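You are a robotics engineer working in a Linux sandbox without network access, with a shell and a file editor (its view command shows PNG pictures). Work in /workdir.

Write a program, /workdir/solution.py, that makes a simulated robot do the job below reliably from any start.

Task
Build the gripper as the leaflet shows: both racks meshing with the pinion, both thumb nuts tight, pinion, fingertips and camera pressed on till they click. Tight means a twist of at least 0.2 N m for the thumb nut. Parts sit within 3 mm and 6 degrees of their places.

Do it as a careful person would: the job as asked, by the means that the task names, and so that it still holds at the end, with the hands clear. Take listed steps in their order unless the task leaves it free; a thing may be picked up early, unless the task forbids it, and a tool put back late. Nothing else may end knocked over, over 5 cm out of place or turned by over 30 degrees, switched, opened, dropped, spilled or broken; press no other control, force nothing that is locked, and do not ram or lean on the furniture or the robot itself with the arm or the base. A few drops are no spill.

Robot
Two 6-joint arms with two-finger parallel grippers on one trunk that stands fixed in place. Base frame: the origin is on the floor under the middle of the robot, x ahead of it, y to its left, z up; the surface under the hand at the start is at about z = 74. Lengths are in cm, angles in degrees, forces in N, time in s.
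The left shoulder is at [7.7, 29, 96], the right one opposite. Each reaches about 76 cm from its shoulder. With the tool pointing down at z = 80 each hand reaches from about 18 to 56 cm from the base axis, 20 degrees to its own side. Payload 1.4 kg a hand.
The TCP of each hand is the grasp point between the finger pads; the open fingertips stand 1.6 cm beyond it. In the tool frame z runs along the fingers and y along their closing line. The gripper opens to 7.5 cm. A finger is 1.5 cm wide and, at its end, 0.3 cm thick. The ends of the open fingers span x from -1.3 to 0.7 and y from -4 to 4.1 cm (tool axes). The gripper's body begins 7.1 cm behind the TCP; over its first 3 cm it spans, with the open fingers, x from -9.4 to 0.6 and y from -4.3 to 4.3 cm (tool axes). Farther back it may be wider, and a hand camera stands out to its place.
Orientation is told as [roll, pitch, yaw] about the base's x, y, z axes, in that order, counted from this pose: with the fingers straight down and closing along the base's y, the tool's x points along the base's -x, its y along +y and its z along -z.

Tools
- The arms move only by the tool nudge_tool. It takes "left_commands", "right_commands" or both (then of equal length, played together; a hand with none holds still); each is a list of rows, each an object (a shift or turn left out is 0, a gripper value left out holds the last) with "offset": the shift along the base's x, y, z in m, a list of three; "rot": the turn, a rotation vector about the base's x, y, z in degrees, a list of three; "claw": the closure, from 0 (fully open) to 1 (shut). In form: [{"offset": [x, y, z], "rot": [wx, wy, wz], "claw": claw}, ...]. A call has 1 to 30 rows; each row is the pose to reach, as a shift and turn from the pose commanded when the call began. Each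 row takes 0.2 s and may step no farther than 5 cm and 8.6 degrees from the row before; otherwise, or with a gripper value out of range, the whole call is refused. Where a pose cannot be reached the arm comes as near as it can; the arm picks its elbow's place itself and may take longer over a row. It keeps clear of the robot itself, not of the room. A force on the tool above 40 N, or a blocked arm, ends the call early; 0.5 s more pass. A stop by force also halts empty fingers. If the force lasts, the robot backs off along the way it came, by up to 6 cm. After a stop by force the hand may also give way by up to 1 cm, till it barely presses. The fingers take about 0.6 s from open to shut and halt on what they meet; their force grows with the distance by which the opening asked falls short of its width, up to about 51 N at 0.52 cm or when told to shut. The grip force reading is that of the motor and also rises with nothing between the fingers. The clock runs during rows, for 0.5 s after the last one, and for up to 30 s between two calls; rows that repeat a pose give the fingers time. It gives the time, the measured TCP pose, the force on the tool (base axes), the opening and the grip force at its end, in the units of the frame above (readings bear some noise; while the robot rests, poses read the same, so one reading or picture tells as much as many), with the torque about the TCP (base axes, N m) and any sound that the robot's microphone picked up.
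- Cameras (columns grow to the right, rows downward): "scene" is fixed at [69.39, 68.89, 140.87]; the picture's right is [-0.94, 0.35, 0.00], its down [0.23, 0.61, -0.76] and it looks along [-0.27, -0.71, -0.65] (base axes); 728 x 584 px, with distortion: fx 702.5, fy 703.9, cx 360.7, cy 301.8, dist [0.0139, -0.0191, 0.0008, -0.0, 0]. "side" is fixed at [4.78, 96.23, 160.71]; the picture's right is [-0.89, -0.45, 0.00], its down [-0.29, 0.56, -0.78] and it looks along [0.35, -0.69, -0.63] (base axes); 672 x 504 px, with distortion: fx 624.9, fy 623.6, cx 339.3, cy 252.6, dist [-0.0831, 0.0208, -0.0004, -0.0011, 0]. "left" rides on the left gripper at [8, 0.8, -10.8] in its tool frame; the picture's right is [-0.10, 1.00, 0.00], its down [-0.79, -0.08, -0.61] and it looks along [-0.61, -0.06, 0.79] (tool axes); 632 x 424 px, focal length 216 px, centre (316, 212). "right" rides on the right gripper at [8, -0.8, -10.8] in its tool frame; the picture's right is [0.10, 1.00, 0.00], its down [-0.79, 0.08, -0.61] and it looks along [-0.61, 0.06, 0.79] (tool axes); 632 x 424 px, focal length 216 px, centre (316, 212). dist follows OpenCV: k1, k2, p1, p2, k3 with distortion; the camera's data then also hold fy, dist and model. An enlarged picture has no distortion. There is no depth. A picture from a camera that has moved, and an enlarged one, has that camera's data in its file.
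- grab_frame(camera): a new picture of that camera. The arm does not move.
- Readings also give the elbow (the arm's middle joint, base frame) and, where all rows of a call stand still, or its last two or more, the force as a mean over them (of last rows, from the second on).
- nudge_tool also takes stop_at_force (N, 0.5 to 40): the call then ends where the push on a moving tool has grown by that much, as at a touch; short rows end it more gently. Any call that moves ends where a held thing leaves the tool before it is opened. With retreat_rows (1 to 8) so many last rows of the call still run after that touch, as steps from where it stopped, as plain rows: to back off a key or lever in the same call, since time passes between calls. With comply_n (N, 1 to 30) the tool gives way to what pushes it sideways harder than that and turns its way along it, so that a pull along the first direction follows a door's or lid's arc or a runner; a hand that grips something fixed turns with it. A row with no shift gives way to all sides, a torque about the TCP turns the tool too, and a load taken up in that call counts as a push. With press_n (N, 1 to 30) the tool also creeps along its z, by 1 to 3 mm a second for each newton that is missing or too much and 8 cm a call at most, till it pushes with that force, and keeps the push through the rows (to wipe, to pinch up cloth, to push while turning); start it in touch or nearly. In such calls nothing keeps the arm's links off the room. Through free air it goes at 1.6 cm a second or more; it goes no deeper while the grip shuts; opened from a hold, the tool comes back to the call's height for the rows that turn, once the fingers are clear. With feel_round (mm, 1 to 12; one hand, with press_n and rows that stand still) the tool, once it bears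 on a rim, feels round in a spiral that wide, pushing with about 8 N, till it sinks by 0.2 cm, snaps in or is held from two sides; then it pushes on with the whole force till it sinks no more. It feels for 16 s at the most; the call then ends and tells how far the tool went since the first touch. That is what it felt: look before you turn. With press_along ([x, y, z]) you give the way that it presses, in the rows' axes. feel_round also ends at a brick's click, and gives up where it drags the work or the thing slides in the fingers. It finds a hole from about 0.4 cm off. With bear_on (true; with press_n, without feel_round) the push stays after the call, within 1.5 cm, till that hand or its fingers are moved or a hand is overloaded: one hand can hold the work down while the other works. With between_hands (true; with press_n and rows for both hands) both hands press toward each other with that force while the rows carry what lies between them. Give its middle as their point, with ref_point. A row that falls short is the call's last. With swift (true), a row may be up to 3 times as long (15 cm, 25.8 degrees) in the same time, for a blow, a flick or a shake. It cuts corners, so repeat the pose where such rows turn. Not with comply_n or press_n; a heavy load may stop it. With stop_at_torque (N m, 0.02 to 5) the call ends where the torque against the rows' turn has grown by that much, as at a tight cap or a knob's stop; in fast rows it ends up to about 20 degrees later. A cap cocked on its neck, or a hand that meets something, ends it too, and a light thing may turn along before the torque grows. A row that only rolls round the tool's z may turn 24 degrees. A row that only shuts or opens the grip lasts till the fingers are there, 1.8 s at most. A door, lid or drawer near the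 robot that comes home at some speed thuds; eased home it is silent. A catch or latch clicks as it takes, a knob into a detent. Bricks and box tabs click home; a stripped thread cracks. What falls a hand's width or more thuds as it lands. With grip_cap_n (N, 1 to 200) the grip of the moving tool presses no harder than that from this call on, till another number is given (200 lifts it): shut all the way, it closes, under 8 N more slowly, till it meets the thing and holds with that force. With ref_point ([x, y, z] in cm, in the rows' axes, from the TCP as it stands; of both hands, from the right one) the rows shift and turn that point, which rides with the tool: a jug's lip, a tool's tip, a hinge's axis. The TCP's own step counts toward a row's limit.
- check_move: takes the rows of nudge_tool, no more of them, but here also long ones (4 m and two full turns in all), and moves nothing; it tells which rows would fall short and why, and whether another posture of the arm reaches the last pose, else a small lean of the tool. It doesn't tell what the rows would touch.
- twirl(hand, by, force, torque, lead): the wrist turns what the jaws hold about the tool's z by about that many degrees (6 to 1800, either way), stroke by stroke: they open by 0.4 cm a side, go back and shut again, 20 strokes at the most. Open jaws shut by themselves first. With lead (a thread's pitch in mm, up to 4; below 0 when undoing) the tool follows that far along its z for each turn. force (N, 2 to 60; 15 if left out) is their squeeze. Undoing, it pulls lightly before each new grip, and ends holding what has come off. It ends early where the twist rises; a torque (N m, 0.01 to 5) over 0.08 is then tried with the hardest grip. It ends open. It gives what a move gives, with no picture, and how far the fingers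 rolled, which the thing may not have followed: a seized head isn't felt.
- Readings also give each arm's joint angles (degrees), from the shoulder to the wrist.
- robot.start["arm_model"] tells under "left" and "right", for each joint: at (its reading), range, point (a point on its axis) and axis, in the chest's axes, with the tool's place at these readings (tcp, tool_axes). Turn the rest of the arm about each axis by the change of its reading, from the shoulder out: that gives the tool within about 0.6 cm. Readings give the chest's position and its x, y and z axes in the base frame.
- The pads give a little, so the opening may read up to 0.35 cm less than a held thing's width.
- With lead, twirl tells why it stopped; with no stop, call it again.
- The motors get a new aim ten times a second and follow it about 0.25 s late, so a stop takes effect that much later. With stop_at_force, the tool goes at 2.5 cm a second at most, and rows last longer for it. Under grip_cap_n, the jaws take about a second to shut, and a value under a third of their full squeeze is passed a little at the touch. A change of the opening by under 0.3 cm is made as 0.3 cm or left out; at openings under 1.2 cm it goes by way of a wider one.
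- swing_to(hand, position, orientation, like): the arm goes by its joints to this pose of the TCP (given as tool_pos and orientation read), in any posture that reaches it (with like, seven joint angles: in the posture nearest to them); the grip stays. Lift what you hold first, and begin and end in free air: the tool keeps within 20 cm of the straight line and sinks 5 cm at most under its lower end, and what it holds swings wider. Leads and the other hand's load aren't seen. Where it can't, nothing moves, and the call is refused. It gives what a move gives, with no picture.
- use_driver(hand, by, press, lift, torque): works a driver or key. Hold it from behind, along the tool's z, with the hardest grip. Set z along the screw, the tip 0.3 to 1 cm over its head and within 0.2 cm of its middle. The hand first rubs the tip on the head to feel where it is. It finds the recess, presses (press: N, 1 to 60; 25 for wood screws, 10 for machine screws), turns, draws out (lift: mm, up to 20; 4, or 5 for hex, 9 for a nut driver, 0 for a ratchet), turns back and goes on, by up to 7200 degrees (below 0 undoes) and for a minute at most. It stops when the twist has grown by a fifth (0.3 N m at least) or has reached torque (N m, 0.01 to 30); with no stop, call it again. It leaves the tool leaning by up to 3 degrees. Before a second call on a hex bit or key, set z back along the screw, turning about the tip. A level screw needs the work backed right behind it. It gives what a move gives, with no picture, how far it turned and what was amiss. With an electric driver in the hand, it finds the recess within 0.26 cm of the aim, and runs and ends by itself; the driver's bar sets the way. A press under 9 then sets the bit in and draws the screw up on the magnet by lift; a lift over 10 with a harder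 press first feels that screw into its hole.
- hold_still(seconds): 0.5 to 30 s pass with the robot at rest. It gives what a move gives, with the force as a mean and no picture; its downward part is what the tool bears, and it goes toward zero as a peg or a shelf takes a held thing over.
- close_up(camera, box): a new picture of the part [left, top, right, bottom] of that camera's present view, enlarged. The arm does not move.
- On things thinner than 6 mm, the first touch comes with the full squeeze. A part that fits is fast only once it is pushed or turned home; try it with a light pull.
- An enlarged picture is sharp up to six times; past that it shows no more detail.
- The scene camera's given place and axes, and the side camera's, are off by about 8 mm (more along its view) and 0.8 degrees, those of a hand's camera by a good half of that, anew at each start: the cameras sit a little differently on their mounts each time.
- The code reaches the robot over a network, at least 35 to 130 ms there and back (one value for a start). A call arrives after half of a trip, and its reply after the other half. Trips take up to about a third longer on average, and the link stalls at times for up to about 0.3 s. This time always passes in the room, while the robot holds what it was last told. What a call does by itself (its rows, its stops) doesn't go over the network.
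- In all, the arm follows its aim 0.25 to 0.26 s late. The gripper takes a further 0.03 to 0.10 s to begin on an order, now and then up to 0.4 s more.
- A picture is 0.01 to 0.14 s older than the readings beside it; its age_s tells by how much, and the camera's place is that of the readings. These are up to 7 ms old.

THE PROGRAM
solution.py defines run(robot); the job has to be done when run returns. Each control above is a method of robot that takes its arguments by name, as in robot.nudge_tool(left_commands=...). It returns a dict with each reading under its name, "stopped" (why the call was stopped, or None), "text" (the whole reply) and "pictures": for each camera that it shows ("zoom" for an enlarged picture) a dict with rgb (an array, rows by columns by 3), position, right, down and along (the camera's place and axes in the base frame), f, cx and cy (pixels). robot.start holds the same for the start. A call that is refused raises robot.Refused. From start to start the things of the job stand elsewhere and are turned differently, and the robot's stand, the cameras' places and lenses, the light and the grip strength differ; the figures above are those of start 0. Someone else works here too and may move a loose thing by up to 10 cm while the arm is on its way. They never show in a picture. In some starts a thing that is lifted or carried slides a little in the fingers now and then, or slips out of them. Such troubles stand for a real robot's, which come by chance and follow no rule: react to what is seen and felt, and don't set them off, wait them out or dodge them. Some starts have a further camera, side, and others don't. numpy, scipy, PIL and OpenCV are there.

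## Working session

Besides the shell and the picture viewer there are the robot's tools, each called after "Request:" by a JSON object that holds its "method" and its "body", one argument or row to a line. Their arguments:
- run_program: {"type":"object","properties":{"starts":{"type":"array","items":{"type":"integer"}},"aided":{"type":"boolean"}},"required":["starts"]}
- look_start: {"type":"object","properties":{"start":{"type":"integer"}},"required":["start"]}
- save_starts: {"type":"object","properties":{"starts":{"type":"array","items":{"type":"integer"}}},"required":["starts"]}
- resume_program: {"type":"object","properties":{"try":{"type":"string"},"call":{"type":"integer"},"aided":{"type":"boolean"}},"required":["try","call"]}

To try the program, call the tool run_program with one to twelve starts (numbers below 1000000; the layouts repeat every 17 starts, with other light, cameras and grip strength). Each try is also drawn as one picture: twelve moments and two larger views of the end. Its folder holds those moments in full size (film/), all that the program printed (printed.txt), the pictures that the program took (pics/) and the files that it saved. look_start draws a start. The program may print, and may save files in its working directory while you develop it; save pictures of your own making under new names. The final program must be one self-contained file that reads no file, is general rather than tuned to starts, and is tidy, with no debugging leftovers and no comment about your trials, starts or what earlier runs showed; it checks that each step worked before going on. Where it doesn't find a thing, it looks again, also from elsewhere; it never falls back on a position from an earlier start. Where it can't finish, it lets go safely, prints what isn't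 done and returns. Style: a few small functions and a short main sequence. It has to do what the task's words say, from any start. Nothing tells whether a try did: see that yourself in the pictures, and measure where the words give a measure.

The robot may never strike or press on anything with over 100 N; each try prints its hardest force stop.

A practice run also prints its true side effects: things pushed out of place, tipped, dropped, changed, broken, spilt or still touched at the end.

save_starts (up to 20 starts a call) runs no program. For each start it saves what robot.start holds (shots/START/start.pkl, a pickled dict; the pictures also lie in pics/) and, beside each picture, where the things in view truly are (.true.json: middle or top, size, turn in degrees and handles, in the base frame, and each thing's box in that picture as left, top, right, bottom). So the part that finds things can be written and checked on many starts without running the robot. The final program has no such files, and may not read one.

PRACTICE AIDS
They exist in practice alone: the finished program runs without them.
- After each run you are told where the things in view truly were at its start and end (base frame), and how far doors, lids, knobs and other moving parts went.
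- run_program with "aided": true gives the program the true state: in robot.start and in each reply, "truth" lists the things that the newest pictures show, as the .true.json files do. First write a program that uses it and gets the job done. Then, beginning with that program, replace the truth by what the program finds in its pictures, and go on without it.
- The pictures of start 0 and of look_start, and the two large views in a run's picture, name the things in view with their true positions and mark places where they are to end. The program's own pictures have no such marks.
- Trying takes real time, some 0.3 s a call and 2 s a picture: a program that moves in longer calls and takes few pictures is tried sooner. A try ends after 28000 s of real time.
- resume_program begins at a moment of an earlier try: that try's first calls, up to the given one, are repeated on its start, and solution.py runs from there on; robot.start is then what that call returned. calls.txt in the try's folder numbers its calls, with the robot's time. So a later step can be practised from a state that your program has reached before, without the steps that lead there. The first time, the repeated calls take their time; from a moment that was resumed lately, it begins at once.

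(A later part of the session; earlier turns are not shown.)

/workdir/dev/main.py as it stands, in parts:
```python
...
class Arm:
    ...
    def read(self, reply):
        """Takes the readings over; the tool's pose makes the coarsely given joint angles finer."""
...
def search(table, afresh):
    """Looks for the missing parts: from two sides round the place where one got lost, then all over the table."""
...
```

```bash
cd /workdir && python3 - <<'EOF'
import re
for s,which in ((39,1),(40,1),(37,0)):
    L=open(f'runs/039_start{s}/log.txt').read().split('\n')
    i=[k for k,l in enumerate(L) if l.startswith('STEP %d '%(4+which))][0];j=[k for k,l in enumerate(L) if l.startswith('STEP %d '%(5+which))][0]
    print('=====',s)
    out=[l for l in L[i-4:j] if re.match(r'sink|TRUE|TROUBLE|==|helper|press|refit pinion',l)]
    o2=[]
    for k,l in enumerate(out):
        if l.startswith('refit') and not(k+1<len(out) and out[k+1].startswith('sink')): continue
        o2.append(l[:150])
    print('\n'.join(o2[:48]))
EOF
```

```text
===== 39
TRUE (0.54 -1.70 foot 2.7 top 7.5 yaw -180 tilt 0) body [34.1, 2.9, 77.8] 42.0
== rack left 1 w 0.81 at [47. 33. 76.] lean -1 0
helper 90 70 10 -4.29 -4.75
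refit pinion 2 0.64 [0.1 0.0 0.0 -0.0 -0.0 -0.1]
sink [-1.7 2.1 4.8 0.9 0.7 -0.3]
refit pinion 2 0.64 [-0.0 0.1 -0.0 -0.0 -0.0 0.0]
sink [-1.6 2.3 4.9 0.6 0.3 -0.3]
refit pinion 2 0.66 [0.1 0.0 -0.0 -0.0 -0.0 -0.1]
sink [-1.4 1.9 4.9 0.8 0.7 -0.0]
refit pinion 2 0.64 [0.0 0.0 -0.0 -0.0 -0.0 0.1]
sink [-1.2 1.9 4.8 0.5 0.4 0.0]
refit pinion 2 0.65 [0.0 0.0 0.0 -0.0 -0.0 0.2]
sink [-0.8 2.3 5.0 0.4 0.3 -0.1]
refit pinion 2 0.64 [0.1 0.1 -0.0 -0.0 -0.0 -0.4]
sink [-0.8 2.3 4.8 0.4 0.2 0.0]
refit pinion 2 0.68 [0.1 0.0 -0.0 -0.0 -0.0 -0.0]
sink [-2.1 1.7 5.0 -0.1 0.4 0.0]
refit pinion 2 0.66 [-0.0 0.0 -0.0 -0.0 -0.0 0.1]
sink [-1.1 2.0 4.8 0.3 0.3 -0.1]
refit pinion 2 0.68 [-0.0 0.2 -0.0 -0.0 -0.0 0.0]
sink [-1.3 2.2 4.9 0.4 0.4 -0.1]
refit pinion 2 0.66 [0.0 -0.0 -0.0 -0.0 -0.0 0.2]
sink [-1.2 2.2 4.9 0.4 0.4 -0.0]
refit pinion 2 0.62 [0.1 0.1 -0.0 -0.0 -0.0 -0.0]
sink [-1.8 1.6 4.9 0.0 0.4 -0.1]
refit pinion 2 0.65 [0.1 -0.0 -0.0 -0.0 -0.0 0.0]
sink [-1.4 1.8 4.8 0.1 0.2 0.0]
refit pinion 2 0.63 [0.0 -0.0 0.0 -0.0 -0.0 0.2]
sink [-1.5 2.7 5.0 0.3 0.1 0.0]
refit pinion 2 0.65 [0.0 -0.1 -0.0 -0.0 -0.0 0.1]
sink [-1.4 2.7 5.0 0.5 0.1 -0.0]
TROUBLE the rack does not go home call 855 t 931.2
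== rack left 1 w 1.14 at [32. 17. 77.] lean -8 -10
helper 90 70 11 -3.94 -4.82
refit pinion 2 0.69 [-0.1 0.6 -0.1 -0.0 -0.0 0.7]
sink [-2.2 2.3 4.7 0.7 1.0 -0.1]
refit pinion 2 0.7 [-0.0 0.0 -0.0 -0.0 0.0 -0.2]
sink [-2.1 2.3 4.7 0.5 0.7 0.2]
refit pinion 2 0.65 [-0.1 0.3 -0.0 -0.0 0.0 0.5]
sink [-1.8 2.0 4.7 0.6 0.8 -0.1]
refit pinion 2 0.67 [-0.0 0.1 -0.0 -0.0 -0.0 -0.0]
sink [-1.8 2.0 4.7 0.4 0.6 -0.0]
refit pinion 2 0.51 [-0.1 0.4 0.0 -0.0 -0.0 -1.5]
sink [-1.6 1.5 4.7 0.5 0.3 0.1]
refit pinion 2 0.68 [-0.2 0.5 -0.0 -0.0 -0.0 2.2]
sink [-1.2 1.8 4.6 0.5 0.4 -0.0]
refit pinion 2 0.67 [-0.1 0.1 -0.0 -0.0 -0.0 0.2]
sink [-1.5 1.6 4.7 0.6 0.8 0.0]
===== 40
TRUE (0.42 -1.69 foot 2.7 top 7.5 yaw -180 tilt 0) body [33.7, 2.0, 77.8] 40.0
== rack left 2 w 0.81 at [68. 35. 76.] lean 40 40
== rack left 1 w 0.81 at [44. 13. 76.] lean 0 0
helper 135 70 10 -3.87 -4.39
refit pinion 2 0.54 [0.0 -0.0 -0.0 -0.0 -0.0 -0.6]
sink [-2.1 1.6 4.7 0.7 1.0 0.0]
refit pinion 2 0.53 [0.1 -0.0 -0.0 0.0 -0.0 -0.1]
sink [-2.0 1.6 4.7 0.5 0.9 0.0]
refit pinion 2 0.54 [0.1 -0.0 -0.0 0.0 -0.0 -0.5]
sink [-1.7 1.6 4.7 0.6 0.7 0.1]
refit pinion 2 0.56 [0.1 0.1 -0.0 -0.0 -0.0 -0.5]
sink [-1.6 1.5 4.7 0.7 0.7 -0.1]
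refit pinion 2 0.53 [0.2 0.1 -0.0 -0.0 0.0 -0.1]
sink [-1.5 1.6 4.7 0.6 0.7 -0.0]
refit pinion 2 0.54 [0.1 0.0 -0.0 -0.0 -0.0 0.1]
sink [-1.3 1.6 4.7 0.6 0.5 -0.0]
refit pinion 2 0.52 [0.2 0.0 -0.0 -0.0 -0.0 -0.3]
sink [-2.3 1.3 4.7 0.6 0.7 0.0]
refit pinion 2 0.58 [0.1 0.0 -0.0 -0.0 -0.0 -0.2]
sink [-2.4 1.2 4.8 0.6 0.7 0.1]
refit pinion 2 0.54 [0.1 0.0 -0.0 -0.0 -0.0 -0.0]
sink [-1.6 1.7 4.8 0.7 0.5 -0.1]
refit pinion 2 0.55 [0.0 0.0 -0.0 0.0 -0.0 0.1]
sink [-1.5 1.6 4.7 0.7 0.4 0.1]
refit pinion 2 0.55 [0.1 0.1 -0.0 0.0 -0.0 -0.1]
sink [-1.5 1.5 4.8 0.7 0.2 -0.2]
refit pinion 2 0.54 [0.0 -0.0 -0.0 -0.0 -0.0 -0.1]
sink [-0.8 -0.1 -0.2 -0.1 0.3 0.3]
TRUE (0.42 -1.69 foot 2.7 top 7.5 yaw -180 tilt 0) (-0.38 1.71 foot 2.7 top 7.5 yaw 0 tilt 0) body [33.7, 1.9, 77.8] 40.0
===== 37
TRUE (0.08 -0.09 foot 5.4 top 6.1 yaw 96 tilt 0) body [31.1, 1.8, 77.8] -139.0
== rack left 1 w 0.81 at [47.  4. 76.] lean 10 10
helper 120 70 10 -3.73 -4.38
refit pinion 2 0.53 [-0.0 -0.2 0.0 0.0 -0.0 -0.6]
sink [-1.9 2.2 4.8 1.4 0.9 0.1]
refit pinion 2 0.55 [-0.0 -0.1 -0.0 0.0 -0.0 0.2]
sink [-1.9 2.1 4.9 0.3 0.1 -0.0]
refit pinion 2 0.56 [-0.0 0.0 -0.0 -0.0 -0.0 -0.1]
sink [-1.6 1.8 5.0 0.2 -0.2 0.2]
refit pinion 2 0.55 [0.0 -0.0 0.0 -0.0 -0.0 -0.2]
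sink [-1.5 1.5 4.9 0.2 -0.1 -0.1]
refit pinion 2 0.51 [0.0 -0.0 -0.0 0.0 -0.0 0.0]
sink [-1.8 1.3 4.9 0.1 -0.1 0.2]
refit pinion 2 0.5 [-0.0 0.0 0.0 -0.0 -0.0 -0.5]
sink [-1.8 1.0 4.8 0.1 -0.1 0.1]
refit pinion 2 0.56 [-0.0 0.0 -0.0 -0.0 -0.0 -0.1]
sink [-0.9 1.7 5.1 0.2 -0.6 -0.0]
refit pinion 2 0.54 [-0.0 -0.0 -0.0 -0.0 0.0 -0.2]
sink [-0.7 1.3 4.6 0.3 -0.1 -0.4]
press 5 [1.6, -1.4, 6.4] 
refit pinion 2 0.52 [0.0 -0.0 -0.0 -0.0 -0.0 0.0]
sink [-0.1 0.6 -0.1 1.0 0.2 0.1]
TRUE (0.41 -1.70 foot 2.7 top 7.5 yaw 179 tilt 0) body [31.1, 1.8, 77.8] -139.0
```

```bash
cd /workdir && cat > dev/seg.py <<'EOF'
import re,sys
# run step [regex] [max]
L=open(f'/workdir/runs/{sys.argv[1]}/log.txt').read().split('\n');n=int(sys.argv[2])
i=[k for k,l in enumerate(L) if l.startswith('STEP %d '%n)][0];j=([k for k,l in enumerate(L) if l.startswith('STEP %d '%(n+1))]+[len(L)])[0]
out=[l[:170] for l in L[i:j] if re.match(sys.argv[3] if sys.argv[3:] else '',l)]
print('=====',sys.argv[1],len(out));print('\n'.join(out[:int(sys.argv[4]) if sys.argv[4:] else 60]))
EOF
python3 dev/seg.py 039_start42 2 'sink|TRUE|TROUB|==|helper|press|#|line_up 0' 40; python3 dev/seg.py 039_start41 8 '' 44;  python3 dev/seg.py 039_start37 15 'sink|TRUE|TROUB|==|helper|press|#|body|pick|put' 50
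```

```text
===== 039_start42 34
== pinion left 1 w 2.7 at [45. 20. 75.] lean -1 -1
helper 90 70 12 -3.09 -3.54
line_up 0 beside 1.38 tilt 3.7 gap 2.28
sink [-0.7 1.0 2.0 0.4 1.0 0.1]
press 19 [-1.8, 0.9, 19.6] 
sink [-1.2 1.0 2.7 0.6 1.3 0.1]
line_up 0 beside 0.06 tilt 1.09 gap -0.21
sink [-0.9 0.4 2.8 0.4 1.0 -0.5]
press 19 [0.2, 0.1, 19.8] 
sink [-1.1 0.4 3.0 0.6 1.0 -0.6]
line_up 0 beside 0.09 tilt 0.81 gap -0.18
sink [-0.5 0.6 2.8 0.6 0.6 -0.1]
press 19 [-1.9, 1.5, 19.5] 
sink [-0.6 0.7 2.9 0.7 0.7 -0.1]
press 25 [-0.3, -0.2, 25.5] 
sink [-0.9 0.6 3.4 0.9 0.8 -0.2]
line_up 0 beside 0.04 tilt 1.03 gap -0.14
sink [-1.2 0.6 2.9 0.9 0.8 0.0]
line_up 0 beside 0.06 tilt 0.96 gap -0.19
sink [-0.5 0.8 3.0 1.0 0.5 -0.0]
press 19 [-0.8, 0.7, 19.9] 
sink [-1.7 0.9 4.6 1.2 0.9 -0.0]
line_up 0 beside 0.2 tilt 1.41 gap -0.02
sink [-2.1 -0.3 4.8 1.2 1.0 0.1]
line_up 0 beside 0.19 tilt 1.45 gap -0.0
sink [-1.1 0.6 4.4 1.3 0.6 0.0]
TROUBLE the pinion does not go home call 546 t 621.2
== pinion left 1 w 2.7 at [35. 14. 75.] lean -1 1
helper 45 60 5 -3.6 -4.61
line_up 0 beside 1.48 tilt 3.83 gap 2.45
sink [0.1 0.3 2.2 0.3 1.0 0.2]
#653 stopped: None heard: snap
press 19 [-0.3, -0.2, 20.4] snap
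TRUE (-0.03 0.05 foot 4.4 top 6.2 yaw -180 tilt 0) body [37.3, 6.3, 77.8] 4.0
===== 039_start41 74
STEP 8 call 500 t 751.9 real 917 cpu 93
== cover left 1 w 5.8 at [36.  7. 76.] lean 0 0
pick 0.83 [-1.2 0.1 -0.3 -0.1 0.1 -0.2]
pick 0.78 [-0.7 0.3 -0.2 -0.1 0.1 0.0]
settled [-1.5 -0.9 -0.6 -0.2 0.0 -0.3]
held 0 0.75 0.75 [-0.3 0.1 -0.2 -0.3 -0.0 -0.1] gap -0.05
held 0 0.74 0.74 [-0.1 0.0 -0.0 0.1 0.0 -0.0] gap -0.05
body 0.0 [3.6 -13.4 0.0 0.0 0.0 0.0]
body again 0.81 [2.3 0.4 1.3 -0.1 -0.2 -7.2]
TROUBLE the body is not where it was call 515 t 776.5
held 0 0.79 0.79 [-0.3 -0.1 0.1 0.4 0.0 0.1] gap -0.05
put [-4.8 -1.5 0.1 -0.1 1.1 -0.2]
identify [35.8 31.3 74.8] 8.9 [('cover', 39.5), ('cover', 26.0)]
== cover left 1 w 5.8 at [36. 31. 74.] lean 0 0
pick 0.88 [-1.2 0.0 -1.4 -0.1 -0.1 0.1]
pick 0.8 [-0.4 -0.3 0.1 0.0 -0.1 -0.0]
settled [1.3 1.1 2.2 0.2 -0.6 -0.4]
held 0 0.74 0.74 [0.4 0.3 0.2 -0.1 0.0 0.1] gap -0.07
held 0 0.73 0.73 [0.3 -0.1 -0.1 -0.5 -0.1 0.0] gap -0.07
body 0.16 [2.9 12.3 0.9 0.0 0.0 -0.1]
body again 0.68 [1.4 -10.5 -0.0 0.0 -0.0 -7.4]
TROUBLE the body is not where it was call 549 t 836.6
held 0 0.76 0.76 [-0.2 -0.0 0.1 0.5 0.1 0.1] gap -0.07
put [-3.5 0.2 -1.3 0.1 0.7 0.2]
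identify [35.6 30.4 74.8] 8.42 [('cover', 40.9), ('cover', 40.9)]
== cover left 1 w 5.8 at [36. 30. 74.] lean 0 0
pick 0.84 [-1.1 0.6 -1.3 0.1 0.2 -0.0]
pick 0.81 [-0.5 0.0 0.1 0.0 0.1 0.1]
settled [-0.4 0.8 0.2 0.0 0.0 0.2]
held 0 0.78 0.78 [-0.2 0.0 0.0 0.4 -0.0 0.1] gap -0.08
held 0 0.77 0.77 [0.1 0.0 0.1 -0.5 -0.1 -0.1] gap -0.08
body 0.23 [-2.2 -1.5 0.1 -0.1 0.1 0.3]
body again 0.74 [-2.0 1.7 0.1 0.3 0.0 -157.3]
TROUBLE the body is not where it was call 577 t 886.8
held 0 0.86 0.86 [-0.1 0.0 -0.2 0.2 0.0 0.0] gap -0.08
put [-4.1 -0.8 -1.1 0.0 0.8 -0.3]
identify [31.9 24.8 74.8] 9 [('cover', 25.2), ('cover', 25.2)]
== cover left 1 w 5.8 at [32. 25. 75.] lean 20 20
pick 0.68 [-7.1 0.7 -2.2 0.1 -0.4 0.3]
pick 0.7 [0.8 0.4 -0.4 -0.2 0.3 -0.0]
settled [4.9 -2.6 -0.8 -0.5 -1.0 -0.0]
held 0 0.79 0.79 [-0.9 0.2 0.6 0.2 0.3 -0.1] gap -0.08
held 0 0.77 0.77 [-0.0 0.0 0.1 -0.2 -0.0 0.1] gap -0.08
body 0.73 [-2.1 6.8 -1.1 -0.1 0.1 -8.0]
===== 039_start37 46
== camera left 3 w 2.2 at [36. 19. 75.] lean 2 0
pick 0.63 [-7.0 -3.6 -5.3 -0.2 0.1 -0.3]
pick 0.54 [0.0 0.4 -0.8 -0.0 0.1 -0.1]
put [-4.0 0.3 -3.2 0.0 0.7 -0.1]
== camera right 2 w 2.2 at [33. 29. 75.] lean 50 -40
pick 0.34 [8.1 8.3 4.7 -0.0 0.0 1.2]
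TROUBLE the camera is not where it was call 1765 t 2381.6
== camera left 1 w 2.2 at [34. 29. 75.] lean -40 49
pick 0.49 [-7.7 -3.0 -3.6 0.2 -0.0 0.1]
pick 0.57 [0.1 -1.0 -1.4 0.1 0.1 -0.5]
body 0.29 [-13.2 41.6 0.6 0.7 -0.9 2.3]
body again 0.67 [-1.2 -1.3 -3.5 1.3 1.7 -173.9]
TROUBLE the body is not where it was call 1798 t 2457.4
put [0.1 -2.0 -2.6 -0.5 0.3 -0.1]
== camera right 2 w 2.2 at [29.  9. 76.] lean 2 0
pick 0.55 [-0.3 -0.9 2.1 -0.4 0.2 0.2]
pick 0.51 [0.2 -0.5 -0.2 -0.2 0.1 -0.0]
put [-5.5 0.9 -1.4 0.2 1.2 0.0]
== camera right 1 w 2.2 at [ 33. -28.  76.] lean -30 -30
pick 0.42 [-1.5 0.8 0.7 0.1 -0.0 -0.5]
pick 0.51 [0.1 -0.1 -1.5 0.1 -0.1 0.5]
body 0.28 [0.1 0.0 1.7 0.4 -0.7 -3.7]
body again 0.56 [-1.3 1.7 2.7 -1.1 -2.1 174.0]
TROUBLE the body is not where it was call 1850 t 2564.1
put [-2.2 1.9 -2.5 0.2 0.5 0.3]
== camera right 1 w 2.2 at [ 30. -16.  76.] lean 1 1
pick 0.54 [0.5 0.3 0.2 -0.3 0.1 0.1]
pick 0.51 [-0.3 0.0 -0.6 -0.2 0.1 0.2]
body 0.5 [3.2 0.4 0.8 -0.5 -0.1 0.1]
helper 270 70 13 -4.12 -4.75
body 0.48 [-0.1 0.1 -0.1 0.1 0.1 0.0]
body 0.5 [0.0 -0.6 -0.2 -0.2 0.0 -0.1]
body 0.51 [-0.1 0.3 0.2 0.1 -0.0 0.0]
body 0.5 [-0.2 0.1 -0.0 -0.0 0.0 0.0]
body 0.51 [-0.5 -0.1 -0.3 -0.1 0.1 0.0]
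sink [-0.7 -0.6 8.9 1.2 1.1 -0.2]
press 19 [0.6, 1.2, 19.5] 
body 0.5 [0.7 -0.1 -0.0 0.1 -0.0 -0.1]
sink [-0.5 -0.4 8.8 1.2 0.9 -0.2]
press 25 [-1.9, -2.2, 24.1] 
body 0.51 [-0.7 -0.3 -0.1 -0.0 0.1 -0.0]
sink [-0.5 -0.4 8.9 1.2 1.1 -0.1]
#1927 stopped: None heard: snap
press 30 [1.0, 2.9, 26.0] snap
body 0.48 [0.2 0.4 0.6 0.1 -0.2 0.1]
TRUE (0.10 -3.90 foot 1.8 top 5.0 yaw 0 tilt 0) body [33.4, 0.3, 77.8] -158.0
```

```bash
cd /workdir && cat > dev/st3.py <<'EOF'
import re,sys,glob,numpy as np,collections
D=collections.defaultdict(list)
for f in sorted(sum((glob.glob(f'/workdir/runs/{a}_*/log.txt') for a in sys.argv[2:]),[])):
    L=open(f).read().split('\n');body=None;fresh=False
    B=[(k,eval(re.search(r'body (\[.*?\])',l)[1])) for k,l in enumerate(L) if l.startswith('TRUE') and 'body [' in l]
    for k,l in enumerate(L):
        if l.startswith('=='): name,side=l.split()[1:3]
        if l.startswith('line_up 0'): fresh=True
        if l.startswith('line_up'): lu=l.split()
        if l.startswith('sink') and fresh and B:
            fresh=False;v=np.array(l[6:-1].split(),float);b=min(B,key=lambda x:abs(x[0]-k))[1]
            u=np.array([6,30 if side=='left' else -30])-b[:2];u/=np.linalg.norm(u)
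            nxt=next((m for m in L[k+1:] if re.match('line_up 0|TRUE|TROUBLE',m)),'')
            D[name].append((f.split('/')[-2][:3]+'/'+f.split('start')[1][:2],v[:2]@u,u[0]*v[1]-u[1]*v[0],v[2],nxt.startswith('TRUE'),float(lu[3]),float(lu[7])))
for name,R in D.items():
    ok=np.array([r[1:4] for r in R if r[4]]);print(name,len(R),'ok',len(ok),'mean',ok.mean(0).round(1),'sd',ok.std(0).round(1))
    if name in sys.argv[1]:
        for good in (True,False): print('  ',good,' '.join('%s(%.1f %.1f %.1f)'%r[:4] for r in R if r[4]==good))
EOF
python3 dev/st3.py pinion,camera,servo 037 039; grep -E "TRUE" runs/039_start41/log.txt | sed -E 's/.*body/body/'
```

```text
servo 20 ok 19 mean [ 0.3 -0.  21.1] sd [0.4 0.3 1.9]
   True 037/25(0.5 -0.1 20.1) 037/26(0.2 -0.1 20.6) 037/27(0.3 -0.4 21.7) 037/28(0.6 0.1 18.8) 037/29(0.5 0.0 22.2) 037/30(-0.0 -0.2 19.5) 037/31(0.2 -0.4 21.1) 037/32(0.7 0.1 21.6) 039/34(0.5 -0.2 19.0) 039/35(0.6 0.6 24.6) 039/37(0.3 -0.5 20.1) 039/38(0.3 0.2 23.7) 039/39(-1.0 0.4 19.8) 039/40(0.3 0.0 19.8) 039/41(0.9 0.2 19.5) 039/42(0.7 0.5 24.1) 039/43(0.3 -0.4 24.2) 039/44(0.6 -0.0 22.2) 039/45(0.1 -0.0 17.8)
   False 039/35(3.8 -2.5 26.1)
pinion 26 ok 19 mean [ 0.4 -0.1  1.9] sd [0.2 0.3 0.9]
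   True 037/25(0.5 0.2 1.6) 037/26(0.4 -0.1 1.8) 037/27(0.6 0.1 2.0) 037/28(0.1 0.4 3.6) 037/29(0.3 0.2 1.5) 037/30(0.4 -0.1 3.4) 037/31(0.3 -0.4 2.0) 037/32(0.5 -0.2 1.5) 039/34(0.2 -0.1 1.5) 039/35(0.2 0.3 2.0) 039/37(1.0 -1.0 -0.5) 039/38(0.3 -0.6 1.3) 039/39(0.4 0.1 1.5) 039/40(0.3 -0.3 1.1) 039/41(0.4 -0.5 2.0) 039/42(0.1 -0.3 2.2) 039/43(0.3 -0.3 3.3) 039/44(0.7 0.0 1.9) 039/45(0.4 0.0 1.7)
   False 039/42(1.2 -0.4 2.0) 039/42(1.0 0.2 2.8) 039/42(0.8 -0.2 2.8) 039/42(1.3 0.2 2.9) 039/42(0.9 -0.3 3.0) 039/42(1.5 1.5 4.8) 039/42(1.2 0.2 4.4)
bearing 20 ok 19 mean [ 0.4 -0.   2.9] sd [0.2 0.3 1.7]
rack 74 ok 38 mean [ 1.4 -0.   3.6] sd [0.5 0.3 1.1]
spacer 57 ok 37 mean [ 0.5 -0.1 37.8] sd [0.2 0.2 1.7]
cover 17 ok 17 mean [ 0.8 -0.  14. ] sd [0.2 0.3 1.4]
nut 29 ok 27 mean [ 0.2 -0.2  1.7] sd [0.4 0.4 1.9]
finger 27 ok 18 mean [ 0.5 -0.1  6.4] sd [0.4 0.3 1.4]
tip 18 ok 15 mean [ 0.7 -0.2 15. ] sd [0.5 0.3 2.4]
camera 52 ok 6 mean [ 0.2 -0.2  8.2] sd [0.7 0.3 2.1]
   True 037/25(-0.3 0.1 8.5) 037/28(0.0 -0.5 10.0) 037/31(0.4 -0.7 8.6) 037/32(1.1 0.1 3.6) 039/34(-0.8 -0.3 9.6) 039/37(0.9 -0.1 8.9)
   False 037/25(3.7 0.9 44.7) 037/25(3.5 0.7 44.7) 037/25(3.2 0.3 44.7) 037/25(2.8 0.1 44.7) 037/25(2.6 -0.3 44.7) 037/25(-4.4 0.3 10.9) 037/26(0.3 1.1 9.9) 037/26(0.6 -0.0 9.0) 037/26(0.9 -1.1 9.1) 037/26(6.0 4.5 45.2) 037/26(6.1 5.4 44.7) 037/26(6.0 5.5 44.8) 037/26(6.0 5.5 44.8) 037/26(6.2 5.6 45.1) 037/26(6.2 5.8 44.7) 037/26(6.1 5.9 44.8) 037/26(6.2 5.3 43.9) 037/26(6.1 5.1 43.7) 037/26(6.2 5.3 45.1) 037/26(6.3 5.5 45.1) 037/26(6.4 5.7 44.6) 037/26(6.1 5.6 44.9) 037/26(6.3 5.3 44.8) 037/28(7.1 -0.8 60.6) 037/28(5.5 -1.1 60.6) 037/28(5.1 -1.1 60.8) 037/28(4.6 -1.2 60.2) 037/28(4.3 -1.0 60.4) 037/28(3.9 -0.9 60.4) 037/28(3.7 -1.0 60.5) 037/28(7.1 -4.7 44.8) 037/28(6.2 -4.2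 44.8) 037/28(5.3 -3.8 44.8) 037/28(4.7 -3.2 44.8) 037/28(4.5 -3.3 44.8) 037/28(4.7 -3.4 44.8) 037/28(4.1 -3.5 44.8) 037/28(2.6 -1.4 10.8) 037/28(2.4 -1.5 10.8) 037/28(2.3 -1.4 10.7) 037/28(2.3 -1.3 10.6) 037/28(2.1 -1.5 10.6) 037/28(2.2 -1.4 10.6) 037/31(1.6 0.8 9.4) 037/31(-1.5 -0.8 11.0) 037/31(-0.4 -0.7 9.9)
body [37.7, 18.0, 77.8] 179.0
body [37.7, 18.0, 77.8] 179.0
body [37.7, 18.0, 77.8] 179.0
body [37.7, 18.0, 77.8] 179.0
body [37.7, 18.0, 77.8] 179.0
body [37.7, 18.0, 77.8] 179.0
body [37.7, 18.0, 77.8] 179.0
body [37.7, 18.0, 77.8] 180.0
body [37.7, 18.0, 77.8] 180.0
```

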